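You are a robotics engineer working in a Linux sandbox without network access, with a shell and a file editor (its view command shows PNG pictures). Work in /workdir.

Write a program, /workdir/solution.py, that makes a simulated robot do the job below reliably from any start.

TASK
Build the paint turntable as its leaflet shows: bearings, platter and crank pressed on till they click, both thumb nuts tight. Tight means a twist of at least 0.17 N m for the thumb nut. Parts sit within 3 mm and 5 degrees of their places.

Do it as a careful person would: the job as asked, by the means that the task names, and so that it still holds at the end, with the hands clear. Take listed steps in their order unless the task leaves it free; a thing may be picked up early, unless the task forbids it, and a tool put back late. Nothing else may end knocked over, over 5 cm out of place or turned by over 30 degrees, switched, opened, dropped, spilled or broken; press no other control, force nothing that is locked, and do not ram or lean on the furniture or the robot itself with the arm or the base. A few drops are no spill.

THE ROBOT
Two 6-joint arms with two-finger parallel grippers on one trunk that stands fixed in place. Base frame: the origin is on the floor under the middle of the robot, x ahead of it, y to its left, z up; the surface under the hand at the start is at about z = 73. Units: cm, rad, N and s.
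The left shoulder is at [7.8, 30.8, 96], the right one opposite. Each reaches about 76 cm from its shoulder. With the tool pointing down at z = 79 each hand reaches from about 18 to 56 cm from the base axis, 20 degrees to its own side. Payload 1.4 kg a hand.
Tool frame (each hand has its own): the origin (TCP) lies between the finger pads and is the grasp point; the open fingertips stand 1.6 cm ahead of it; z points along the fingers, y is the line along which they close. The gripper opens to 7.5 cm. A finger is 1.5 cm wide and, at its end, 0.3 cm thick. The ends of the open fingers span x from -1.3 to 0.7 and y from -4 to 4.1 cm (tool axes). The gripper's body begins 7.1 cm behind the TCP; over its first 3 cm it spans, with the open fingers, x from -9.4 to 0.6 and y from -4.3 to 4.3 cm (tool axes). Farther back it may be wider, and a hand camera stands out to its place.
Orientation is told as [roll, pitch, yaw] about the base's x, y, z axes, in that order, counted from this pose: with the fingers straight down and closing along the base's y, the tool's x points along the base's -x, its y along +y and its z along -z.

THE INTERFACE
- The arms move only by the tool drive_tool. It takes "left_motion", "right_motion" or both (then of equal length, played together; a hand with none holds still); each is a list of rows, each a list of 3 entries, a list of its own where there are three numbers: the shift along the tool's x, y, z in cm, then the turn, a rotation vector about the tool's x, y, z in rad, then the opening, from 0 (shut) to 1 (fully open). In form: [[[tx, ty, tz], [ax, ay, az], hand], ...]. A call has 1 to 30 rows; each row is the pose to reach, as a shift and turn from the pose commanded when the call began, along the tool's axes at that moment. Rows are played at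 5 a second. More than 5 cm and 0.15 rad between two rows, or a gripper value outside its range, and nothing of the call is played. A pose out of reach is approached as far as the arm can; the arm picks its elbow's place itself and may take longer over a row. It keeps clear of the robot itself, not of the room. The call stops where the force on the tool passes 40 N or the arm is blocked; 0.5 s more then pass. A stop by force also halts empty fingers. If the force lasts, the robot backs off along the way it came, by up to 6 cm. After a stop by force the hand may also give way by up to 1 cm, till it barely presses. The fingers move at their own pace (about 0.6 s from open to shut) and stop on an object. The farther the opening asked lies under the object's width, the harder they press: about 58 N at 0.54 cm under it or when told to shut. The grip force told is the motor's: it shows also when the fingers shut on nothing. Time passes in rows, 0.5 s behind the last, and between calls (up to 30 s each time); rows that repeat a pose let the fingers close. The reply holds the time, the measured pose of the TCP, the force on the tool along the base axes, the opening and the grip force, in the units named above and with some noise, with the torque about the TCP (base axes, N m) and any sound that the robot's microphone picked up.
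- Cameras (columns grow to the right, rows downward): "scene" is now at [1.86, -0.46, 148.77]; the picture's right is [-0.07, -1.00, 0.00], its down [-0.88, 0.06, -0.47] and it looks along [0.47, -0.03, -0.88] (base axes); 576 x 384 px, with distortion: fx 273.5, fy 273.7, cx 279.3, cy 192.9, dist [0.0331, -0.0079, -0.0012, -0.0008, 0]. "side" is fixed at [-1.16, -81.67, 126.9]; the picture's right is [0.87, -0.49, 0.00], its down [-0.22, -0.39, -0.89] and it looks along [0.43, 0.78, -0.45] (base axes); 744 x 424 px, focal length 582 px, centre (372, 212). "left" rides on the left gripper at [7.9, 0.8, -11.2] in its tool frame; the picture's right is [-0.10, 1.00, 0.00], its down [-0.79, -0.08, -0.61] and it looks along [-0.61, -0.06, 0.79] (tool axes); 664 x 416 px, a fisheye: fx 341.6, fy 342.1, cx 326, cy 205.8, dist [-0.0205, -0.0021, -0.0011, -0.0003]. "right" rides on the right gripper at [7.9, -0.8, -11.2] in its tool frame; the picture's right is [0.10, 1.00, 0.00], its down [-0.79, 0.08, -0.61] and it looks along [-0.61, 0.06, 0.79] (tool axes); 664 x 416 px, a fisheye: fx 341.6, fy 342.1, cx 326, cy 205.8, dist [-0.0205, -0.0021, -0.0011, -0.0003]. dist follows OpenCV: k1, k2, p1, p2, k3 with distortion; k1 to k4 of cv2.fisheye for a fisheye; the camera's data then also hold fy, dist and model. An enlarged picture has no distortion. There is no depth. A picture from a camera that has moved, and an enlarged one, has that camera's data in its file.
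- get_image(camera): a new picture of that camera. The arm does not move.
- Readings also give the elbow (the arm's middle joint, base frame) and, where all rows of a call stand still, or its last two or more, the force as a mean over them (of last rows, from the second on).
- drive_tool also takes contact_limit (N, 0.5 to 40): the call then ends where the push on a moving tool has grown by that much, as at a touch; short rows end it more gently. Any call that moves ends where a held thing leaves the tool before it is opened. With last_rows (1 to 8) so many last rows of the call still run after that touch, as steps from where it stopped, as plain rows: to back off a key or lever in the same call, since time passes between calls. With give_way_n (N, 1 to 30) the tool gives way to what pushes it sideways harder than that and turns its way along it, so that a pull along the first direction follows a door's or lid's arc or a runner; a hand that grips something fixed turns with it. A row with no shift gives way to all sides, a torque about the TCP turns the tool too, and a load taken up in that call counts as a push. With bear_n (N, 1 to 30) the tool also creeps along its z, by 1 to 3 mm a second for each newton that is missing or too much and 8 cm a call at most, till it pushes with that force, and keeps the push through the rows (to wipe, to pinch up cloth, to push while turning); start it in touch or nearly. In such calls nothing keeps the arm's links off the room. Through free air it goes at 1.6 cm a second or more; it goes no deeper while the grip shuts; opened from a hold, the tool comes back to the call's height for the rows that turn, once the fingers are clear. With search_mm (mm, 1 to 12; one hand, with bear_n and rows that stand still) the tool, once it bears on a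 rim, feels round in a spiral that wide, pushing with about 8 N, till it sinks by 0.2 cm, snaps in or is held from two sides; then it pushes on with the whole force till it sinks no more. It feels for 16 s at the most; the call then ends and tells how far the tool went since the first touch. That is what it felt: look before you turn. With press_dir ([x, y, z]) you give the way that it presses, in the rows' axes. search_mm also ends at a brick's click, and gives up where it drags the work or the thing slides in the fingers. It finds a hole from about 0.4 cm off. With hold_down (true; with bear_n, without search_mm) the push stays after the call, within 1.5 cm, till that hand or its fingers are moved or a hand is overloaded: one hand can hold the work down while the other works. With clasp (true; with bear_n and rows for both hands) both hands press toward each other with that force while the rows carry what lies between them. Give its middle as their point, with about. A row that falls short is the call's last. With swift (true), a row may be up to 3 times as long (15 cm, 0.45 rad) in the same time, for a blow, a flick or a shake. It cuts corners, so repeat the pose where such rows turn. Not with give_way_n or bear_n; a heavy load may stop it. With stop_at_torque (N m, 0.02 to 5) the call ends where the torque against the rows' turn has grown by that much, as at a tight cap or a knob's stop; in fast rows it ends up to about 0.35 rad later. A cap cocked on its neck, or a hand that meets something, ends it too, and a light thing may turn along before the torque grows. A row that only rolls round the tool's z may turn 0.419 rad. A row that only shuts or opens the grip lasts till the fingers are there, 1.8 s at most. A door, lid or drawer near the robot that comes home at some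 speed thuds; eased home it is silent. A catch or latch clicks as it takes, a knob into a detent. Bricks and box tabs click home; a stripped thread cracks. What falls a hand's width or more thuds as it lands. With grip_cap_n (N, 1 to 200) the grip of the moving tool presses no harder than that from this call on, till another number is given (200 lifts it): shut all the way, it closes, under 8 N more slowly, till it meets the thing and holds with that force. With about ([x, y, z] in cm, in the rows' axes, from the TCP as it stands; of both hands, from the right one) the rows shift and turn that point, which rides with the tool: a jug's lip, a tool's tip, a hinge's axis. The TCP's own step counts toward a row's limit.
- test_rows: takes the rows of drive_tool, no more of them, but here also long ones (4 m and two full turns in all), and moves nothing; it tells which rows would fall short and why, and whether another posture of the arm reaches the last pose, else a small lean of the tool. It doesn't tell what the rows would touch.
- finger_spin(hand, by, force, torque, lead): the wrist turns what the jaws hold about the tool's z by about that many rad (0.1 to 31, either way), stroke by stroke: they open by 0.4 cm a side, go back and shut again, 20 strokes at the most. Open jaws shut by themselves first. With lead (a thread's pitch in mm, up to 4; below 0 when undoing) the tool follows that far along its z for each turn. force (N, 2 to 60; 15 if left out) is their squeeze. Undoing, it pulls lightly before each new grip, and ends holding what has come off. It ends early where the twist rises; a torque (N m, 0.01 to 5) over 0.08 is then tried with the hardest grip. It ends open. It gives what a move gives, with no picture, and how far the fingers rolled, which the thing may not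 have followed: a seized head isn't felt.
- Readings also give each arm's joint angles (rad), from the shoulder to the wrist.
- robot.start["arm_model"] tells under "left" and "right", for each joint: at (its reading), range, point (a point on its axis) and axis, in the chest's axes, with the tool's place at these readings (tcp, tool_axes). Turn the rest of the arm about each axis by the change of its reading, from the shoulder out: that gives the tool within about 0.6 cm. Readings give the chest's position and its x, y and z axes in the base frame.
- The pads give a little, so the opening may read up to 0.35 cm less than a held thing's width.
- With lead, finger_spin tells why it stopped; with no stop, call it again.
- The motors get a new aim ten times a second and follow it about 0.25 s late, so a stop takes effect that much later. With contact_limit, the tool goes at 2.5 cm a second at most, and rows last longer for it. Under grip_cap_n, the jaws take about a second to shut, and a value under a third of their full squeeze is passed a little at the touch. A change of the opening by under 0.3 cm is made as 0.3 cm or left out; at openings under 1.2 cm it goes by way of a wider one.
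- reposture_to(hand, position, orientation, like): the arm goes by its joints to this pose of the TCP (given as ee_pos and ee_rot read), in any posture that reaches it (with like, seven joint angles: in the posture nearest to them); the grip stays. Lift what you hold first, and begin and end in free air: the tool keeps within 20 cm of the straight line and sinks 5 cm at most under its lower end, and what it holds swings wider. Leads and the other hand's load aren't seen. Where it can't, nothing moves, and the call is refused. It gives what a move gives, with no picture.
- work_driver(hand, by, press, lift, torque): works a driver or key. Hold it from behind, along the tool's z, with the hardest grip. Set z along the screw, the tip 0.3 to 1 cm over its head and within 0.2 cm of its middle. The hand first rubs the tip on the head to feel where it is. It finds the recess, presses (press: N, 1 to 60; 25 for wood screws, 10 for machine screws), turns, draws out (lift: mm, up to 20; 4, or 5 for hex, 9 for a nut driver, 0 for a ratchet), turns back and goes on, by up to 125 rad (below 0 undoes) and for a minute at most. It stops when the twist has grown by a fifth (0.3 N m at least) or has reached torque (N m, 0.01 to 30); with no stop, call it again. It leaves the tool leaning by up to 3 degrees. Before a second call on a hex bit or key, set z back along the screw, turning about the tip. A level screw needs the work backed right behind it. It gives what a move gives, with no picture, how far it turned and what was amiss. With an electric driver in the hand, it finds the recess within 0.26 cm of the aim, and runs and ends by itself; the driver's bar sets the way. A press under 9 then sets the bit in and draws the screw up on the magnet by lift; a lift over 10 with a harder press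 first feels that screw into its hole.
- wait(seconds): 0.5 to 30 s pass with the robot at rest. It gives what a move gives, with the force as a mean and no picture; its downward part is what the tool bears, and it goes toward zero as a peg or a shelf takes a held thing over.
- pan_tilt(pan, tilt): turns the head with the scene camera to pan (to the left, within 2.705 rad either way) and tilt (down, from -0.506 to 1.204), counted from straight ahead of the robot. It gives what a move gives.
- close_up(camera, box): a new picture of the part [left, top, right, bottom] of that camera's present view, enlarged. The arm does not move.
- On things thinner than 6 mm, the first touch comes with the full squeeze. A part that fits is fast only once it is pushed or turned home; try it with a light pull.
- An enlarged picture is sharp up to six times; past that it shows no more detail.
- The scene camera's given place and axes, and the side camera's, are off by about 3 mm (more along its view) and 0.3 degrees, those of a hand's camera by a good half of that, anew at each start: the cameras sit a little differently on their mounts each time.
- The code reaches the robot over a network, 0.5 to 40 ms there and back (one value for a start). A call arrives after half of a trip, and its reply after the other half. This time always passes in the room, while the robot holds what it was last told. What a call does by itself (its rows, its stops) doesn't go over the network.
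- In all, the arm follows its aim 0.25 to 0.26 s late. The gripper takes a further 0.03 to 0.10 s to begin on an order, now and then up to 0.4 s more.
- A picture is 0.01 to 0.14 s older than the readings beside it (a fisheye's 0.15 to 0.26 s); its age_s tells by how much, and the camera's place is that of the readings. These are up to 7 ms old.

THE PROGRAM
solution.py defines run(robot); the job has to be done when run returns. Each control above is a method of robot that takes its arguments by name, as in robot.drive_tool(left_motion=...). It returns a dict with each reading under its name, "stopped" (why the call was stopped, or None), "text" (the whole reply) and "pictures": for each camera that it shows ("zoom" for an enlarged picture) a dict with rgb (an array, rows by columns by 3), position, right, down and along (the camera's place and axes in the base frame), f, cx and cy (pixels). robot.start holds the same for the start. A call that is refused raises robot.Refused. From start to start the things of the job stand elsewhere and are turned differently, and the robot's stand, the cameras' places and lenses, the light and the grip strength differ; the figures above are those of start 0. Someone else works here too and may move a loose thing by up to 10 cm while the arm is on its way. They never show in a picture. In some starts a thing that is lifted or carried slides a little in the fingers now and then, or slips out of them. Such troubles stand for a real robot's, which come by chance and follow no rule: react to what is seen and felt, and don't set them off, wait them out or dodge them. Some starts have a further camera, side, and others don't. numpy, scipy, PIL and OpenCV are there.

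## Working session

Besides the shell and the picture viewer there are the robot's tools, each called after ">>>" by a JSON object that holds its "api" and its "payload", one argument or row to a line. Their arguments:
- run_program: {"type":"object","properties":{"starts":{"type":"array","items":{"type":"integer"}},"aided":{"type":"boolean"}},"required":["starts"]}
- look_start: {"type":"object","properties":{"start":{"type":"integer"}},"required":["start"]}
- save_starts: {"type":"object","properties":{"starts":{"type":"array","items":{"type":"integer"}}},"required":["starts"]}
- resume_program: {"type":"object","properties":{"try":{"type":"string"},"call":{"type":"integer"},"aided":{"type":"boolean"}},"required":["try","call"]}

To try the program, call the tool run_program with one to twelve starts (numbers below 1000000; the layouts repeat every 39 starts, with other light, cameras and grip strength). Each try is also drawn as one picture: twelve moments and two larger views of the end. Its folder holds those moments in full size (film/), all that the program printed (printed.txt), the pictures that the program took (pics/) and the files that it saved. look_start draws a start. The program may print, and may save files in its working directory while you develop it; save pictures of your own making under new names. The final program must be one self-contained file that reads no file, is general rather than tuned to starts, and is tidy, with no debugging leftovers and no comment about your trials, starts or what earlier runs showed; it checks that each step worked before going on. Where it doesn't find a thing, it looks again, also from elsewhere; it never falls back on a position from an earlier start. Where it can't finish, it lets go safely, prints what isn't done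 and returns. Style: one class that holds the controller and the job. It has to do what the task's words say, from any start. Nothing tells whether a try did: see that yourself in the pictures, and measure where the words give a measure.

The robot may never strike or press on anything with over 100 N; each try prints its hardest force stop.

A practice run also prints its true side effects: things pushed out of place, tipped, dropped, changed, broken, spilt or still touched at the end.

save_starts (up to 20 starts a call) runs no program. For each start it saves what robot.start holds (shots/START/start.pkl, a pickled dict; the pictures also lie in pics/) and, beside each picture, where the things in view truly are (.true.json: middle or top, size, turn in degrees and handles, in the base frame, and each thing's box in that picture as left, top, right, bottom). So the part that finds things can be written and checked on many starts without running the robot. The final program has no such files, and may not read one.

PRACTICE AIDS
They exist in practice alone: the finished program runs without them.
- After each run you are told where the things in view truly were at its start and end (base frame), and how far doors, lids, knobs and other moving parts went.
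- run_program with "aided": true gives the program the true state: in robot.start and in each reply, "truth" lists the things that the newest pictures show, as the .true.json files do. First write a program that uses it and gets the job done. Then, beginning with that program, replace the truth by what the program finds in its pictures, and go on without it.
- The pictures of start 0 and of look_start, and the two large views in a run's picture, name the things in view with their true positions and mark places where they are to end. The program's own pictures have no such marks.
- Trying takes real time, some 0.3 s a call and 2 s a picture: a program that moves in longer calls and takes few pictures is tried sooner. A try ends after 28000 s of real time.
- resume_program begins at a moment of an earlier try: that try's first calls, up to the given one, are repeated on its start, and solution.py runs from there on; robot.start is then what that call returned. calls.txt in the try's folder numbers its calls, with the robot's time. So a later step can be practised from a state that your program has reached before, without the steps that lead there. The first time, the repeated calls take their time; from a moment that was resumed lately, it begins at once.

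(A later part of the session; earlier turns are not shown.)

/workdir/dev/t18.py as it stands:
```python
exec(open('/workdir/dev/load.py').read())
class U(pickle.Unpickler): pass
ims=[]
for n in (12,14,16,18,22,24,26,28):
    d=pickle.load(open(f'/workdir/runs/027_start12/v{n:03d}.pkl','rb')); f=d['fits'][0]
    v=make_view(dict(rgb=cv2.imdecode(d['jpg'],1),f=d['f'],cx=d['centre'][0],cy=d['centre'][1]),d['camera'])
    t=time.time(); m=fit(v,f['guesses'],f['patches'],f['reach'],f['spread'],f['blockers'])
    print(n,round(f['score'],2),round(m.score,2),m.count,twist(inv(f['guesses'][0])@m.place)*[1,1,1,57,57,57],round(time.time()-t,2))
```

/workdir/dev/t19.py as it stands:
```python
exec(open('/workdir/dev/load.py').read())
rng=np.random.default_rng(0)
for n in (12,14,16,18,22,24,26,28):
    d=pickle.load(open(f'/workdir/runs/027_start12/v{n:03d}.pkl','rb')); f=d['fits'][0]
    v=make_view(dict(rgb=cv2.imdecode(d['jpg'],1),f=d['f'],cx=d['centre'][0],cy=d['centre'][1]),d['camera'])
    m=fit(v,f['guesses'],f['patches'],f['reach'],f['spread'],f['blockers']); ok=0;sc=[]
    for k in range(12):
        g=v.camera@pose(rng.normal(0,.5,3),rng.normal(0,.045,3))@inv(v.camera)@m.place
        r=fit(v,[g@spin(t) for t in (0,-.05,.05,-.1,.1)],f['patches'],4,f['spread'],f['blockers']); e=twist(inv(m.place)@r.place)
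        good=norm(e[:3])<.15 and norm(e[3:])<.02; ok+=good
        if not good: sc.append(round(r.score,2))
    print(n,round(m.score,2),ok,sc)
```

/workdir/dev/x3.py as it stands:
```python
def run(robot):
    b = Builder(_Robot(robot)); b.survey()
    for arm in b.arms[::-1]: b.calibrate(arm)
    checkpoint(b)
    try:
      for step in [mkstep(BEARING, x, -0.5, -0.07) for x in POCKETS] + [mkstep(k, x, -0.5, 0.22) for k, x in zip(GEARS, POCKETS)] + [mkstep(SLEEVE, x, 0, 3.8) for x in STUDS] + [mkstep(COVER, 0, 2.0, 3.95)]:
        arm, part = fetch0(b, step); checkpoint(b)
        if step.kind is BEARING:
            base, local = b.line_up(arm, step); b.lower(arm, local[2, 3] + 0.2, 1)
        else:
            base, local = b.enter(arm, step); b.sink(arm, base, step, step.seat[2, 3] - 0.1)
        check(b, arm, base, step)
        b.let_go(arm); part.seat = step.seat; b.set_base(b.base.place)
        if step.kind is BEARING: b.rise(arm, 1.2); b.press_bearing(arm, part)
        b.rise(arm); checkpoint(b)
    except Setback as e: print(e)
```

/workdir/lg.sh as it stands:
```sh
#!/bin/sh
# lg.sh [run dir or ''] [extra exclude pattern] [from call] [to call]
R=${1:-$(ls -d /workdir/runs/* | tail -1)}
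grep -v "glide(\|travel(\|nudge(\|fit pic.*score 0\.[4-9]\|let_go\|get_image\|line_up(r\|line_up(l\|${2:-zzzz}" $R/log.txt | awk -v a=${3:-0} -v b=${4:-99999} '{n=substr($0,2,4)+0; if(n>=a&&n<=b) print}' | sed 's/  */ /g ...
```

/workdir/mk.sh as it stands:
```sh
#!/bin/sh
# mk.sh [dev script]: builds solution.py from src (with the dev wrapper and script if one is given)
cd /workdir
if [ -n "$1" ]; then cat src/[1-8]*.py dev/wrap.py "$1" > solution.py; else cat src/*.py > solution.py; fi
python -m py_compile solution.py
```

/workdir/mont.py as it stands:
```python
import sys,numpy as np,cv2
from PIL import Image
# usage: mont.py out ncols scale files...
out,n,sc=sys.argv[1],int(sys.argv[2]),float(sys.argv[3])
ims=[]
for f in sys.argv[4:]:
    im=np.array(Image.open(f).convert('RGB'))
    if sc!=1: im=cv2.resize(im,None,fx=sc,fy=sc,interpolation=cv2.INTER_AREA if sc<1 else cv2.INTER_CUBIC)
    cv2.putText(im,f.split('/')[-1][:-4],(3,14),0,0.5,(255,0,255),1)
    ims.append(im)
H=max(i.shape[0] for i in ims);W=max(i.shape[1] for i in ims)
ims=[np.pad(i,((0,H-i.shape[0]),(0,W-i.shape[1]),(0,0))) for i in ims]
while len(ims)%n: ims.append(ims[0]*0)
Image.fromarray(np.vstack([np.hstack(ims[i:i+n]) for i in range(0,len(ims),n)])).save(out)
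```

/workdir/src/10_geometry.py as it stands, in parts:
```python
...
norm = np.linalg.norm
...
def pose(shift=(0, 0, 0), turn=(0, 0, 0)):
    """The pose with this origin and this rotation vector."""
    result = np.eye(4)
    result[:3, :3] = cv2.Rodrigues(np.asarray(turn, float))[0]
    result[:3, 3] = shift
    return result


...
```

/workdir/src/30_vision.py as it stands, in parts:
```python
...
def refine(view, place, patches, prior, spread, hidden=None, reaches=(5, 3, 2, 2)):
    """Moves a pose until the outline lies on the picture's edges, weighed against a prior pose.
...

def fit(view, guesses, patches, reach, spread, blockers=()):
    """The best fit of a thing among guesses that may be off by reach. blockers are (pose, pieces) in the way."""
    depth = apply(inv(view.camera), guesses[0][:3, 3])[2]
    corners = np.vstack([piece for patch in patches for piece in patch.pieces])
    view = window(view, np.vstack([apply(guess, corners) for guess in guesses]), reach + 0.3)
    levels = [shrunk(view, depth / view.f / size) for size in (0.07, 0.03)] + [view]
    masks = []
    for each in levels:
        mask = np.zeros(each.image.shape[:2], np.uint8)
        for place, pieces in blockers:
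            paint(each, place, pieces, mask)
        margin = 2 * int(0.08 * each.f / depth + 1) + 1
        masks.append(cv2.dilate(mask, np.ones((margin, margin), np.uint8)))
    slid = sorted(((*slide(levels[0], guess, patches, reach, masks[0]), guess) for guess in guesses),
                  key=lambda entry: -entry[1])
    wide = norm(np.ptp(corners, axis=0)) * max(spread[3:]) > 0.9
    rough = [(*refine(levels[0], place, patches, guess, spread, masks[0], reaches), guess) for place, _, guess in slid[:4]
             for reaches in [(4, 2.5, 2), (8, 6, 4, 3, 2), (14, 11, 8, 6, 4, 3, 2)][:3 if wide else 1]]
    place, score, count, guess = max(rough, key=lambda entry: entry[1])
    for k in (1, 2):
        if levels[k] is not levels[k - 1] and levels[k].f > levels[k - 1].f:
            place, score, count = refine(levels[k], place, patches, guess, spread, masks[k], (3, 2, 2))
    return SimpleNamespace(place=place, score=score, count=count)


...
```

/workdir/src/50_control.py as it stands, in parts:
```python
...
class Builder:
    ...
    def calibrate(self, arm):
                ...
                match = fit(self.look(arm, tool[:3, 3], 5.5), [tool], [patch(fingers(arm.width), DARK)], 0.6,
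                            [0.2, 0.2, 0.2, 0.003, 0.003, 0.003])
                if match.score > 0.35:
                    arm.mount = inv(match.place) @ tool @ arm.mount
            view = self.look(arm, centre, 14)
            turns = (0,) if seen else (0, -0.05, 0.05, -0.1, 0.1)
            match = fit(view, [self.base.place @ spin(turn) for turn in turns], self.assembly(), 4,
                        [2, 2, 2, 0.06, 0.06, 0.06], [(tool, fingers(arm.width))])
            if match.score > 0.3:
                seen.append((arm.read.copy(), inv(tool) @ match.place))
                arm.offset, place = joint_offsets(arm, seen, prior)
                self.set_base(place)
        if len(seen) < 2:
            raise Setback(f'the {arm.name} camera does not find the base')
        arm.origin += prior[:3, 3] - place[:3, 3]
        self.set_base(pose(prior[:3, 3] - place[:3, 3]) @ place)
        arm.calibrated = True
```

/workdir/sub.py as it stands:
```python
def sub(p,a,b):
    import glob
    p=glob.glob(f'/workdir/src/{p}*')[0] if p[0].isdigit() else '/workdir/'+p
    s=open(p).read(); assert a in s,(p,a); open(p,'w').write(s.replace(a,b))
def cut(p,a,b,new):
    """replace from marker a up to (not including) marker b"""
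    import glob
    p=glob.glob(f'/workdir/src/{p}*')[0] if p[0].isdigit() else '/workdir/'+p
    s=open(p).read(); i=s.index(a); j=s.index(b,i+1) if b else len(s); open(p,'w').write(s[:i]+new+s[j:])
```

```bash
cd /workdir && python - <<'E'
from sub import *
cut('30','''    wide = norm(np.ptp''','''    place, score, count, guess = max(''','''    starts = [(place, guess, (4, 2.5, 2)) for place, _, guess in slid[:4]]
    if norm(np.ptp(corners, axis=0)) * max(spread[3:]) > 0.9:
        starts += [(start, guess, reaches) for place, guess, _ in starts for start in (place, seen_aside(view, guess, place))
                   for reaches in ((8, 6, 4, 3, 2), (14, 11, 8, 6, 4, 3, 2))]
    rough = [(*refine(levels[0], place, patches, guess, spread, masks[0], reaches), guess) for place, guess, reaches in starts]
''')
sub('30','''def fit(view''','''def seen_aside(view, place, shifted):
    """A pose swung about the camera till it appears where the shifted one does."""
    first, second = (each[:3, 3] - view.camera[:3, 3] for each in (place, shifted))
    swing = pose(view.camera[:3, 3], np.cross(first / norm(first), second / norm(second)))
    return swing @ pose(-view.camera[:3, 3]) @ place


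def fit(view''')
sub('50',"            if match.score > 0.3:\n                seen","            if match.score > 0.4:\n                seen")
E
python dev/t18.py; python dev/t19.py
```

```text
12 0.33 0.57 510 [ 3.28 -0.67  0.91  0.78 -4.83 -0.31] 0.53
14 0.39 0.58 515 [ 0.74 -0.17  0.03 -0.33  0.24 -0.69] 0.13
16 0.25 0.28 570 [-0.05  0.23  0.81 -1.64 -2.36  1.07] 0.14
18 0.62 0.61 593 [-0.51 -0.67 -0.33 -1.1   1.9   1.72] 0.14
22 0.4 0.55 476 [-0.96  0.45 -0.13  2.22  2.51 -1.29] 0.5
24 0.56 0.55 568 [ 0.23  0.38 -0.02  2.2   0.38 -0.96] 0.14
26 0.51 0.51 544 [-0.26  0.41  0.66  2.   -0.02  0.35] 0.14
28 0.56 0.55 449 [ 0.34 -0.51 -0.26 -0.31 -0.31  0.55] 0.13
12 0.57 12 []
14 0.58 12 []
16 0.28 0 [0.22, 0.28, 0.39, 0.52, 0.52, 0.27, 0.52, 0.52, 0.28, 0.34, 0.52, 0.39]
18 0.61 11 [0.46]
22 0.55 11 [0.28]
24 0.55 12 []
26 0.51 12 []
28 0.55 12 []
```

```bash
cd /workdir && ./mk.sh dev/x3.py
```

```text
(no output)
```

>>> {"api": "run_program", "payload": {
  "starts": [12]
}}

```text
start 12: the program ran to its end; ended at 481 s after 429 calls; force stops 0; side effects: tt small is still touched; picture: runs/029_start12/film.png
truly, at the start (base frame, cm): turntable base middle [36.6, -10.3, 75.8], turned -84.0 degrees; blue gear middle [52.0, -9.0, 76.0], turned -90.0 degrees; yellow gear middle [47.4, -27.5, 74.7], turned -9.0 degrees; green gear middle [37.5, -27.9, 75.3], turned 158.0 degrees; spacer sleeve middle [51.9, 18.3, 74.0], turned 34.0 degrees; spacer sleeve middle [59.4, 4.9, 74.0], turned -28.0 degrees; clear cover middle [26.9, -8.5, 74.6], turned -89.0 degrees; ball bearing middle [33.9, 11.6, 73.4], turned 151.0 degrees; ball bearing middle [21.7, 7.3, 73.4], turned -113.0 degrees; ball bearing middle [21.2, -2.5, 73.4],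 turned -124.0 degrees; thumb nut middle [28.0, 10.8, 73.7], turned 15.0 degrees; thumb nut middle [43.5, -17.4, 73.7], turned 87.0 degrees; white platter middle [46.8, 10.8, 74.0], turned 134.0 degrees; red crank middle [46.1, 2.3, 73.9], turned -174.0 degrees; blue pipe middle [31.5, -38.5, 78.1], turned 90.0 degrees; white pipe middle [36.5, -38.5, 78.1], turned 90.0 degrees
truly, at the end (base frame, cm): turntable base middle [36.6, -10.3, 75.8], turned -84.0 degrees; blue gear middle [36.2, -6.0, 76.5], turned -71.0 degrees; yellow gear middle [36.7, -10.7, 75.8], turned 18.0 degrees; green gear middle [37.2, -13.9, 78.6], turned 164.0 degrees; spacer sleeve middle [51.9, 18.3, 74.0], turned 34.0 degrees; spacer sleeve middle [59.4, 4.9, 74.0], turned -28.0 degrees; clear cover middle [26.9, -8.5, 74.6], turned -89.0 degrees; ball bearing middle [36.2, -6.0, 74.5], turned 68.0 degrees; ball bearing middle [36.7, -10.6, 74.5], turned -67.0 degrees; ball bearing middle [37.0, -14.1, 74.5], turned -135.0 degrees; thumb nut middle [28.0, 10.8, 73.7], turned 15.0 degrees; thumb nut middle [43.5, -17.4, 73.7], turned 87.0 degrees; white platter middle [46.8, 10.8, 74.0], turned 134.0 degrees; red crank middle [46.1, 2.3, 73.9], turned -174.0 degrees; white pipe middle [36.5, -38.5, 78.1], turned 90.0 degrees; red pipe middle [41.5, -38.5, 78.1], turned 90.0 degrees
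the green gear does not go on
```

```bash
cd /workdir && grep "=calibrate\|CHECKP" runs/029_start12/log.txt | cut -c1-200; grep "fit pic" runs/029_start12/log.txt | head -10 | cut -c1-150;  ./lg.sh runs/029_start12 "push" 255 | head -90
```

```text
[  24   33.4] =calibrate  offset [-1.47  0.14  1.4   3.26  1.49 -1.19] mount [  7.95   0.85 -11.16] origin [ 0.53 -0.17 -0.03] base [36.4  -9.81 74.6 ] -83.8 fr [0.41 1.49 1.15 0.9  0.68 0.68] sag [-0
[  39   57.5] =calibrate  offset [ 0.25  0.51 -0.28  2.99  0.95 -1.05] mount [  8.2   -0.9  -11.39] origin [ 0.72  0.37 -0.  ] base [36.4  -9.81 74.6 ] -83.9 fr [0.3  1.28 0.94 0.77 0.64 0.57] sag [ 0
[  39   57.5] CHECKPOINT 39
[  55   78.7] CHECKPOINT 55
[  94  118.7] CHECKPOINT 94
[ 108  136.7] CHECKPOINT 108
[ 145  173.6] CHECKPOINT 145
[ 158  188.7] CHECKPOINT 158
[ 208  237.3] CHECKPOINT 208
[ 223  256.7] CHECKPOINT 223
[ 242  275.0] CHECKPOINT 242
[ 254  290.5] CHECKPOINT 254
[ 302  338.3] CHECKPOINT 302
[ 314  352.6] CHECKPOINT 314
[  12   19.6]  fit pic12 score 0.59 n 112 d(mm) [ 0.43 -1.25 -1.43] (deg) [-0.03  0.09  0.04] at [33.76 -8.17 86.7 ] lean 172.2
[  14   20.7]  fit pic14 score 0.57 n 510 d(mm) [32.81 -7.39  8.73] (deg) [ 0.76 -4.83 -0.26] at [ 36.   -13.15  75.47] lean 4.9
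[  17   24.8]  fit pic17 score 0.59 n 510 d(mm) [2.53 0.04 1.13] (deg) [ 0.69 -0.49 -0.18] at [ 36.3  -10.02  74.71] lean 0.8
[  20   28.6]  fit pic20 score 0.54 n 565 d(mm) [-1.31 -0.67  1.94] (deg) [0.28 0.02 1.15] at [36.11 -9.64 74.79] lean 0.3
[  24   33.4]  fit pic24 score 0.62 n 583 d(mm) [-0.32 -1.18 -2.25] (deg) [-0.53 -0.08 -0.2 ] at [35.87 -9.65 74.38] lean 0.5
[  28   45.0]  fit pic28 score 0.61 n 115 d(mm) [-3.92  1.38  1.82] (deg) [-0.09  0.01  0.06] at [35.23 -8.71 86.56] lean 178.9
[  30   46.1]  fit pic30 score 0.55 n 483 d(mm) [-9.24  4.41 -1.52] (deg) [ 2.25  2.52 -1.06] at [36.74 -8.84 74.45] lean 3.4
[  33   50.0]  fit pic33 score 0.56 n 579 d(mm) [1.01 2.03 1.23] (deg) [ 0.81  0.21 -0.47] at [ 36.37 -10.03  74.72] lean 0.8
[  36   53.7]  fit pic36 score 0.51 n 559 d(mm) [-1.34  1.68  4.05] (deg) [ 0.5  -0.23 -0.39] at [36.24 -9.88 75.01] lean 0.5
[  39   57.5]  fit pic39 score 0.56 n 460 d(mm) [ 0.69 -1.82 -1.31] (deg) [ 0.08 -0.13 -0.01] at [ 35.51 -10.2   74.47] lean 0.2
[256 291.5] observe(right, True) w 1.04 F [1.9, -1.1, 2.4] part [0.23 0.07 2.32] lean 0.2 hd 139.7
[263 298.7] fit pic263 score 0.39 n 339 d(mm) [0.77 0.25 0.72] (deg) [-0.08 1.13 2.1 ] at [35.66 -5.64 74.1 ] lean 1.5
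[263 298.7] observe(right, False) w 1.04 F [-0.7, 0.5, -0.4] part [0.09 0.11 0.73] lean 1.7 hd 131.0
[267 302.1] observe(right, False) w 1.04 F [-1.0, -1.4, -0.6] part [0.3 0.33 0.57] lean 2.8 hd 128.1
[278 312.6] observe(right, False) w 1.04 F [1.4, 0.7, 0.4] part [0.28 0.28 0.56] lean 0.4 hd 121.5
[284 318.4] observe(right, False) w 1.04 F [1.3, -0.4, -0.1] part [0.32 0.18 0.56] lean 0.4 hd 118.0
[292 326.3] observe(right, False) w 1.04 F [-2.5, -0.2, -0.8] part [0.25 0.26 0.7 ] lean 0.5 hd 117.3
[293 328.5] lower(right, 0.58, 1.00) w 1.04 F [-4.2, -1.9, 2.9] part [0.42 -0.14 0.01] lean 1.3 hd 117.4
[294 330.0] sink(right, yellow gear, -0.65, 0) w 1.04 F [2.4, 2.3, 0.8] part [0.41 0. -0.5 ] lean 0.1 hd 117.4
[296 331.1] observe(right) w 1.04 F [3.3, 2.6, 1.1] part [0.38 -0.05 -0.48] lean 0.4 hd 117.3
[297 332.8] sink(right, yellow gear, -0.60) w 1.04 F [4.2, 2.2, 1.7] part [0.36 -0.04 -0.49] lean 0.2 hd 117.3
[299 333.8] CHECK yellow gear off(mm) [-0.16 -0.52 -4.74] lean 0.5 hd 117.3 ray [-0.16 -0.43 0.89] F [4.3, 1.5, 2.1]
[302 338.3] CHECKPOINT 302
[302 338.3] plan(green gear, [36.61 -13.71 74.1 ], [right,left]) -> right c0.6 [0. 330.02 0. ] 
[302 338.3] pick(right, green gear, [37.43 -27.45 77. ])
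[313 350.3] =pick tcp [37.06 -27.83 82.49] w 1.04 F [-1.4, 0.1, -2.4]
[313 350.3] carry_to(right, green gear)
[314 352.6] CHECKPOINT 314
[314 352.6] enter(right, green gear)
[316 353.6] observe(right, True) w 1.04 F [-5.6, -3.8, 0.6] part [4.04 0.02 2.46] lean 0.2 hd 109.8
[320 358.2] observe(right, False) w 1.04 F [-0.3, -0.6, -0.2] part [3.48 0.29 0.88] lean 0.2 hd 103.0
[323 360.9] observe(right, False) w 1.04 F [2.9, 0.5, 0.2] part [3.71 0.38 0.84] lean 0.8 hd 102.6
[324 363.1] lower(right, 0.72, 1.00) w 1.04 F [-2.0, -2.7, 3.6] part [3.75 0.13 0.48] lean 1.0 hd 102.7
[325 364.7] sink(right, green gear, -0.65, 0) w 1.04 F [4.1, -0.1, 9.9] part [3.72 0.16 0.32] lean 0.7 hd 102.8
[327 365.7] fit pic327 score 0.31 n 307 d(mm) [1.75 0.34 0.12] (deg) [0.15 0.32 16.53] at [36.19 -10.37 73.84] lean 0.5
[327 365.7] fit pic327 score 0.37 n 718 d(mm) [0. -0.03 0.11] (deg) [0.01 0.07 0.03] at [36.07 -9.82 74.34] lean 0.3
[327 365.7] observe(right) w 1.04 F [4.2, 0.6, 9.4] part [3.84 0.25 0.48] lean 0.6 hd 102.6
[328 368.1] sink(right, green gear, -0.65, 0.08) w 1.04 F [2.7, -1.1, 11.1] part [3.8 0.37 0.45] lean 0.9 hd 106.5
[330 369.1] fit pic330 score 0.29 n 298 d(mm) [1.9 0.06 0.22] (deg) [0.08 0.35 2.55] at [36.17 -10.36 73.82] lean 0.5
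[330 369.1] observe(right) w 1.04 F [0.8, -1.8, 10.1] part [3.83 0.41 0.47] lean 0.9 hd 106.6
[331 371.7] sink(right, green gear, -0.65, -0.16) w 1.04 F [4.5, -0.1, 10.4] part [3.93 0.22 0.49] lean 0.4 hd 97.5
[333 372.7] fit pic333 score 0.33 n 306 d(mm) [1.87 -0.13 0.08] (deg) [0.2 0.44 2.35] at [36.22 -10.43 73.83] lean 0.5
[333 372.7] fit pic333 score 0.36 n 695 d(mm) [0.08 0.03 -0.06] (deg) [0.05 0.03 0.02] at [36.09 -9.88 74.32] lean 0.2
[333 372.7] observe(right) w 1.04 F [3.8, -0.2, 10.1] part [3.83 0.18 0.48] lean 0.5 hd 97.5
[336 376.5] fit pic336 score 0.35 n 326 d(mm) [1.57 -0.33 0.37] (deg) [0.41 0.42 1.2 ] at [36.19 -10.41 74.07] lean 0.5
[336 376.5] observe(right, True) w 1.04 F [-0.2, 0.0, -2.8] part [3.78 0.35 1.6 ] lean 0.5 hd 97.2
[342 383.1] fit pic342 score 0.31 n 302 d(mm) [1.8 -0.39 0.24] (deg) [0.19 0.36 0.13] at [36.2 -10.44 74.02] lean 0.7
[342 383.1] fit pic342 score 0.38 n 735 d(mm) [-0.05 -0.04 0.13] (deg) [0.06 0.04 0.01] at [36.08 -9.88 74.51] lean 0.4
[342 383.1] observe(right, False) w 1.04 F [-1.1, 0.0, -1.6] part [3.71 0.31 0.8 ] lean 0.4 hd 99.8
[343 385.3] lower(right, 0.68, 1.00) w 1.04 F [-2.9, -1.5, 4.6] part [3.71 0.09 0.41] lean 0.9 hd 100.0
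[344 386.8] sink(right, green gear, -0.65, 0) w 1.04 F [3.5, 1.3, 10.4] part [3.74 0.16 0.33] lean 0.2 hd 100.0
[346 387.8] fit pic346 score 0.33 n 298 d(mm) [2.04 -0.47 -0.06] (deg) [0.13 0.52 -0.5 ] at [36.2 -10.41 73.88] lean 0.9
[346 387.8] fit pic346 score 0.36 n 688 d(mm) [0.24 0.16 -0.58] (deg) [0.1 -0.1 0.02] at [36.1 -9.86 74.33] lean 0.3
[346 387.8] observe(right) w 1.04 F [5.1, 1.3, 9.6] part [3.76 0.14 0.49] lean 0.4 hd 100.0
[347 390.2] sink(right, green gear, -0.65, 0.08) w 1.04 F [-2.0, -1.4, 8.9] part [3.72 0.21 0.46] lean 0.9 hd 104.1
[349 391.3] fit pic349 score 0.32 n 293 d(mm) [1.67 -0.18 0.2 ] (deg) [0.2 0.46 -0.29] at [36.18 -10.36 73.81] lean 0.6
[349 391.3] fit pic349 score 0.37 n 699 d(mm) [-0.06 -0.05 0.18] (deg) [0.09 0.04 0.01] at [36.05 -9.82 74.31] lean 0.2
[349 391.3] observe(right) w 1.04 F [-2.0, -2.1, 8.4] part [3.76 0.25 0.48] lean 1.0 hd 104.4
[350 393.7] sink(right, green gear, -0.65, -0.16) w 1.04 F [4.9, 0.8, 11.9] part [3.88 0.06 0.49] lean 0.6 hd 95.6
[352 394.7] fit pic352 score 0.33 n 298 d(mm) [2.02 -0.45 0.07] (deg) [0.27 0.47 0.34] at [36.24 -10.49 73.82] lean 0.5
[352 394.7] fit pic352 score 0.36 n 693 d(mm) [0.13 0.05 -0.16] (deg) [0.03 0. 0.02] at [36.13 -9.92 74.29] lean 0.3
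[352 394.7] observe(right) w 1.04 F [4.1, 0.3, 12.4] part [3.77 0.01 0.5 ] lean 0.7 hd 95.6
[355 398.5] fit pic355 score 0.35 n 322 d(mm) [1.66 -0.41 0.32] (deg) [0.4 0.42 0.54] at [36.19 -10.46 74.07] lean 0.5
[355 398.5] observe(right, True) w 1.04 F [0.0, -0.7, -2.9] part [3.71 0.22 1.59] lean 0.7 hd 95.3
[366 409.6] fit pic366 score 0.33 n 311 d(mm) [1.69 -0.29 0.25] (deg) [0.28 0.41 -0.11] at [36.19 -10.39 74.03] lean 0.7
[366 409.6] fit pic366 score 0.39 n 772 d(mm) [-0.11 -0.11 0.34] (deg) [0.01 0.1 0.03] at [36.06 -9.84 74.54] lean 0.4
[366 409.6] observe(right, False) w 1.04 F [0.6, 0.0, -1.3] part [3.78 0.4 1.04] lean 0.2 hd 99.4
[370 413.2] fit pic370 score 0.32 n 298 d(mm) [1.73 -0.35 0.3 ] (deg) [0.28 0.28 -0.05] at [36.21 -10.45 74.03] lean 0.7
[370 413.2] observe(right, False) w 1.04 F [-0.7, 0.1, -1.0] part [3.66 0.49 1.05] lean 0.3 hd 99.4
[371 415.7] lower(right, 0.93, 1.00) w 1.04 F [-3.6, -1.4, 2.9] part [3.81 0.14 0.41] lean 0.8 hd 99.4
[372 417.2] sink(right, green gear, -0.65, 0) w 1.04 F [4.5, 0.9, 10.3] part [3.74 0.18 0.31] lean 0.5 hd 99.2
[374 418.2] fit pic374 score 0.33 n 300 d(mm) [2.03 -0.41 -0.05] (deg) [0.16 0.58 -0.43] at [36.19 -10.43 73.89] lean 1.0
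[374 418.2] fit pic374 score 0.36 n 689 d(mm) [0.25 0.14 -0.51] (deg) [0.08 -0.06 0.03] at [36.08 -9.87 74.35] lean 0.4
[374 418.2] observe(right) w 1.04 F [3.2, 0.7, 10.1] part [3.76 0.16 0.49] lean 0.6 hd 99.2
[375 420.6] sink(right, green gear, -0.65, 0.08) w 1.04 F [0.2, -1.4, 10.7] part [3.71 0.25 0.44] lean 0.8 hd 103.4
[377 421.6] fit pic377 score 0.32 n 296 d(mm) [1.77 -0.2 0.21] (deg) [0.13 0.5 -0.1 ] at [36.17 -10.37 73.82] lean 0.7
[377 421.6] fit pic377 score 0.37 n 702 d(mm) [-0.06 -0.02 0.08] (deg) [0.1 -0.02 0. ] at [36.04 -9.82 74.31] lean 0.3
[377 421.6] observe(right) w 1.04 F [-0.5, -1.6, 8.5] part [3.76 0.27 0.48] lean 1.1 hd 103.6
[378 424.1] sink(right, green gear, -0.65, -0.16) w 1.04 F [3.1, 1.1, 12.0] part [3.81 0.1 0.48] lean 0.8 hd 95.0
[380 425.1] fit pic380 score 0.33 n 301 d(mm) [2. -0.34 0.11] (deg) [0.27 0.61 0.26] at [36.24 -10.43 73.82] lean 0.7
[380 425.1] fit pic380 score 0.37 n 687 d(mm) [0.1 0.04 -0.13] (deg) [0.06 0. 0.02] at [36.12 -9.86 74.3 ] lean 0.3
[380 425.1] observe(right) w 1.04 F [3.8, -0.5, 11.8] part [3.75 0.04 0.49] lean 0.9 hd 94.9
[383 429.0] fit pic383 score 0.35 n 318 d(mm) [1.63 -0.42 0.36] (deg) [0.44 0.43 0.51] at [36.15 -10.44 74.08] lean 0.5
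[383 429.0] observe(right, True) w 1.04 F [0.1, -0.7, -4.0] part [3.71 0.18 1.59] lean 0.9 hd 94.5
[394 440.0] fit pic394 score 0.34 n 313 d(mm) [1.71 -0.31 0.27] (deg) [0.31 0.41 -0.12] at [36.2 -10.44 74.03] lean 0.7
[394 440.0] fit pic394 score 0.39 n 743 d(mm) [-0.07 -0.08 0.23] (deg) [0.02 0.07 0.03] at [36.08 -9.89 74.52] lean 0.4
[394 440.0] observe(right, False) w 1.04 F [-1.8, 0.2, -1.0] part [3.74 0.3 0.9 ] lean 0.4 hd 99.3
[397 442.8] fit pic397 score 0.34 n 309 d(mm) [1.62 -0.36 0.39] (deg) [0.33 0.54 0.21] at [36.25 -10.49 74.05] lean 0.9
[397 442.8] fit pic397 score 0.38 n 755 d(mm) [-0.11 -0.09 0.29] (deg) [0.06 0.06 0.02] at [36.14 -9.94 74.54] lean 0.4
[397 442.8] observe(right, False) w 1.04 F [0.3, -0.2, -1.1] part [3.72 0.39 0.89] lean 0.4 hd 99.4
[398 445.0] lower(right, 0.77, 1.00) w 1.04 F [-5.6, -1.4, 2.3] part [3.78 0.03 0.38] lean 0.9 hd 99.4
[399 446.5] sink(right, green gear, -0.65, 0) w 1.04 F [4.4, 0.7, 9.2] part [3.74 0.14 0.29] lean 0.4 hd 99.5
[401 447.5] fit pic401 score 0.33 n 302 d(mm) [2. -0.54 0.03] (deg) [0.17 0.63 -0.58] at [36.2 -10.43 73.9 ] lean 1.0
[401 447.5] fit pic401 score 0.35 n 689 d(mm) [0.23 0.14 -0.57] (deg) [0.12 -0.1 0.02] at [36.1 -9.88 74.34] lean 0.3
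[401 447.5] observe(right) w 1.04 F [5.3, 1.7, 10.0] part [3.8 0.15 0.49] lean 0.6 hd 99.3
[402 449.9] sink(right, green gear, -0.65, 0.08) w 1.04 F [2.4, -1.1, 9.5] part [3.75 0.21 0.47] lean 0.6 hd 103.5
[404 451.0] fit pic404 score 0.33 n 301 d(mm) [1.76 -0.12 0.13] (deg) [0.23 0.52 -0.39] at [36.19 -10.38 73.82] lean 0.6
[404 451.0] fit pic404 score 0.38 n 699 d(mm) [-0.08 -0.06 0.17] (deg) [0.1 0.02 0.02] at [36.05 -9.83 74.32] lean 0.1
[404 451.0] observe(right) w 1.04 F [2.1, -1.5, 9.6] part [3.8 0.26 0.48] lean 0.7 hd 103.8
[405 453.4] sink(right, green gear, -0.65, -0.16) w 1.04 F [2.2, 0.0, 10.3] part [3.88 0.08 0.47] lean 0.6 hd 95.2
```

```bash
cd /workdir && R=runs/029_start12; python mont.py pics/m.png 2 0.95 $R/v263.jpg $R/v292.jpg $R/v323.jpg $R/v342.jpg; grep "fit pic" $R/log.txt | awk '{n=substr($0,2,4)+0; if(n>=255&&n<=324) print}' | sed 's/  */ /g' | cut -c1-120
```

```text
[ 256 291.5] fit pic256 score 0.67 n 264 d(mm) [ 0.04 -0.21 -0.53] (deg) [-0.01 0.17 -0.09] at [36.18 -9.91 76.83] lean 
[ 256 291.5] fit pic256 score 0.63 n 463 d(mm) [ 0.07 -1.16 -1.56] (deg) [-0.21 0.25 0.38] at [36.08 -9.71 74.44] lean 0
[ 256 291.5] fit pic256 score 0.64 n 346 d(mm) [-0.37 0.07 0.27] (deg) [ 0.15 -0.04 3.01] at [35.61 -5.43 73.99] lean 0.
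[ 256 291.5] fit pic256 score 0.61 n 800 d(mm) [-0.2 -0.27 0.68] (deg) [-0.45 -0.11 -0.07] at [36.06 -9.69 74.51] lean 0
[ 263 298.7] fit pic263 score 0.68 n 270 d(mm) [-0.08 0.04 0.1 ] (deg) [-0.12 0.11 -0.12] at [36.28 -9.95 75.11] lean 1.
[ 263 298.7] fit pic263 score 0.67 n 348 d(mm) [ 1.25 0.17 -0.04] (deg) [ 0.16 0.09 -0.14] at [36.09 -9.81 74.51] lean 0
[ 263 298.7] fit pic263 score 0.39 n 339 d(mm) [0.77 0.25 0.72] (deg) [-0.08 1.13 2.1 ] at [35.66 -5.64 74.1 ] lean 1.5
[ 263 298.7] fit pic263 score 0.42 n 701 d(mm) [ 0.61 0.63 -1.35] (deg) [ 0.48 -0.02 -0.01] at [36.16 -9.87 74.37] lean 
[ 267 302.1] fit pic267 score 0.67 n 268 d(mm) [ 0.04 -0.01 -0.01] (deg) [-0.01 -0.08 0.02] at [ 36.45 -10.12 75.06] lea
[ 267 302.1] fit pic267 score 0.69 n 345 d(mm) [-0.17 -0.63 1.03] (deg) [-0.2 0.01 0.12] at [36.09 -9.86 74.47] lean 0.3
[ 267 302.1] fit pic267 score 0.62 n 361 d(mm) [0.07 0.01 0.28] (deg) [-0.02 -0.02 5.31] at [35.62 -5.62 74.02] lean 0.3
[ 267 302.1] fit pic267 score 0.65 n 707 d(mm) [ 0.03 -0. 0.13] (deg) [-0.08 0.15 0.02] at [36.09 -9.86 74.49] lean 0.5
[ 278 312.6] fit pic278 score 0.66 n 270 d(mm) [-0.06 0.08 0.11] (deg) [-0.01 0.01 -0.1 ] at [ 36.44 -10.11 75.1 ] lean 
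[ 278 312.6] fit pic278 score 0.65 n 373 d(mm) [0.42 0.56 0.17] (deg) [ 0.03 -0.07 -0.24] at [36.15 -9.9 74.5 ] lean 0.4
[ 278 312.6] fit pic278 score 0.62 n 381 d(mm) [-0.37 0.07 0.08] (deg) [ 0.07 -0.13 2.61] at [35.69 -5.62 74.04] lean 0.
[ 278 312.6] fit pic278 score 0.63 n 742 d(mm) [-0.31 -0.19 0.42] (deg) [-0.11 -0.16 -0.05] at [36.13 -9.87 74.55] lean 
[ 284 318.4] fit pic284 score 0.65 n 268 d(mm) [-0.06 -0.02 0.08] (deg) [-0.1 0.06 0.01] at [ 36.34 -10.14 75.1 ] lean 0
[ 284 318.4] fit pic284 score 0.65 n 361 d(mm) [-0.03 0.12 -0.32] (deg) [0.09 0.07 0.14] at [36.14 -9.86 74.51] lean 0.4
[ 284 318.4] fit pic284 score 0.64 n 381 d(mm) [-0.27 0.09 0.08] (deg) [ 0.15 -0.07 0.6 ] at [35.68 -5.59 74.04] lean 0.
[ 284 318.4] fit pic284 score 0.64 n 736 d(mm) [-0.24 -0.12 0.3 ] (deg) [-0.01 -0.07 -0.03] at [36.13 -9.84 74.54] lean 
[ 292 326.3] fit pic292 score 0.65 n 268 d(mm) [ 0.05 -0.05 -0.08] (deg) [-0.07 -0.02 -0.04] at [ 36.45 -10.11 75.24] le
[ 292 326.3] fit pic292 score 0.65 n 375 d(mm) [ 0.66 0.34 -0.27] (deg) [-0.05 0.17 -0.11] at [36.17 -9.9 74.52] lean 0.
[ 292 326.3] fit pic292 score 0.63 n 384 d(mm) [-0.15 0.08 0.17] (deg) [0.12 0.01 0.4 ] at [35.72 -5.64 74.06] lean 0.4
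[ 292 326.3] fit pic292 score 0.64 n 758 d(mm) [-0.13 -0.08 0.25] (deg) [-0.07 0.05 -0.01] at [36.16 -9.89 74.54] lean 0
[ 296 331.1] fit pic296 score 0.46 n 267 d(mm) [-0.08 0.05 0.12] (deg) [0.16 0.05 0. ] at [ 36.18 -10.29 74.05] lean 0.9
[ 296 331.1] fit pic296 score 0.65 n 348 d(mm) [ 0.32 0.36 -0.23] (deg) [0.05 0.02 0.09] at [36.2 -9.92 74.52] lean 0.6
[ 296 331.1] fit pic296 score 0.63 n 363 d(mm) [-0.07 0.07 0.01] (deg) [ 0.11 -0.16 13.97] at [35.74 -5.67 74.05] lean 0
[ 296 331.1] fit pic296 score 0.63 n 708 d(mm) [-0.09 -0.04 0.1 ] (deg) [ 0.03 -0.02 -0.01] at [36.19 -9.91 74.53] lean 
[ 299 333.8] fit pic299 score 0.46 n 267 d(mm) [-0.02 0.04 0.03] (deg) [0.14 0.04 0. ] at [ 36.18 -10.28 74.04] lean 0.8
[ 299 333.8] fit pic299 score 0.65 n 348 d(mm) [-0.03 0.01 -0.08] (deg) [ 0.09 -0.08 0.05] at [36.19 -9.91 74.52] lean 0
[ 299 333.8] fit pic299 score 0.63 n 361 d(mm) [ 0.02 0.1 -0.17] (deg) [ 0.06 -0.25 -0.02] at [35.74 -5.66 74.02] lean 0
[ 299 333.8] fit pic299 score 0.64 n 708 d(mm) [-0.05 0.01 -0.04] (deg) [ 0.06 -0.1 -0.03] at [36.19 -9.9 74.52] lean 0.
[ 305 341.5] fit pic305 score 0.52 n 263 d(mm) [-2.18 -5.52 -1.35] (deg) [-1.2 -0.01 0.36] at [ 37.14 -27.93 72.86] lean
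[ 308 344.8] fit pic308 score 0.51 n 257 d(mm) [-1.13 -0.06 -0.63] (deg) [-0.15 0.11 -0.06] at [ 37.03 -27.95 72.8 ] lea
[ 313 350.3] fit pic313 score 0.59 n 183 d(mm) [-0.48 0.45 0.62] (deg) [-0.24 -0.56 0.25] at [ 36.9 -27.79 78.46] lean 1
[ 316 353.6] fit pic316 score 0.68 n 177 d(mm) [ 0.35 -0.22 -0.79] (deg) [ 0.09 -0.08 0.05] at [ 36.46 -13.77 76.91] lea
[ 316 353.6] fit pic316 score 0.63 n 283 d(mm) [-1.43 -1.77 -1.89] (deg) [-0.2 0.09 0.18] at [36. -9.78 74.41] lean 0.2
[ 316 353.6] fit pic316 score 0.52 n 309 d(mm) [-0.25 0.12 0.45] (deg) [ 0.28 0.03 -0.04] at [35.52 -5.51 73.96] lean 0.
[ 316 353.6] fit pic316 score 0.49 n 333 d(mm) [-0.38 -0.2 0.14] (deg) [-0.01 -0.03 9.05] at [ 36.02 -10.13 73.92] lean 
[ 316 353.6] fit pic316 score 0.54 n 806 d(mm) [-0.25 -0.15 0.45] (deg) [ 0. -0.04 -0.06] at [35.99 -9.75 74.46] lean 0.
[ 320 358.2] fit pic320 score 0.60 n 176 d(mm) [ 0.02 -0.02 -0.1 ] (deg) [0.07 0. 0.18] at [ 36.82 -13.38 75.38] lean 0.
[ 320 358.2] fit pic320 score 0.56 n 251 d(mm) [2.3 1.65 0.26] (deg) [-0.04 0.08 -0.24] at [36.17 -9.97 74.48] lean 0.3
[ 320 358.2] fit pic320 score 0.52 n 295 d(mm) [-0.09 0.09 0.33] (deg) [ 0.34 -0.18 13.86] at [35.73 -5.71 74.02] lean 0
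[ 320 358.2] fit pic320 score 0.47 n 303 d(mm) [-0.25 -0.4 0.4 ] (deg) [-0.12 0.08 0.2 ] at [ 36.17 -10.34 74.02] lean 0
[ 320 358.2] fit pic320 score 0.51 n 744 d(mm) [-0.15 -0.07 0.23] (deg) [ 0.05 0.02 -0.03] at [36.17 -9.95 74.5 ] lean 0
[ 323 360.9] fit pic323 score 0.59 n 177 d(mm) [-0.01 -0.01 -0.03] (deg) [-0.11 0.11 -0.12] at [ 36.94 -13.57 75.34] lea
[ 323 360.9] fit pic323 score 0.58 n 254 d(mm) [-0.06 0.19 -0.28] (deg) [-0.04 -0.05 0.07] at [36.18 -9.94 74.48] lean 0
[ 323 360.9] fit pic323 score 0.51 n 273 d(mm) [-0.1 0.09 0.32] (deg) [ 0.26 -0.29 -0.01] at [35.73 -5.69 74.02] lean 0.
[ 323 360.9] fit pic323 score 0.47 n 319 d(mm) [-0.3 -0.44 0.41] (deg) [-0.18 0.05 0. ] at [ 36.17 -10.31 74.02] lean 0.
[ 323 360.9] fit pic323 score 0.51 n 749 d(mm) [-0.18 -0.1 0.24] (deg) [ 0.05 -0. -0.01] at [36.17 -9.93 74.5 ] lean 0.2
```

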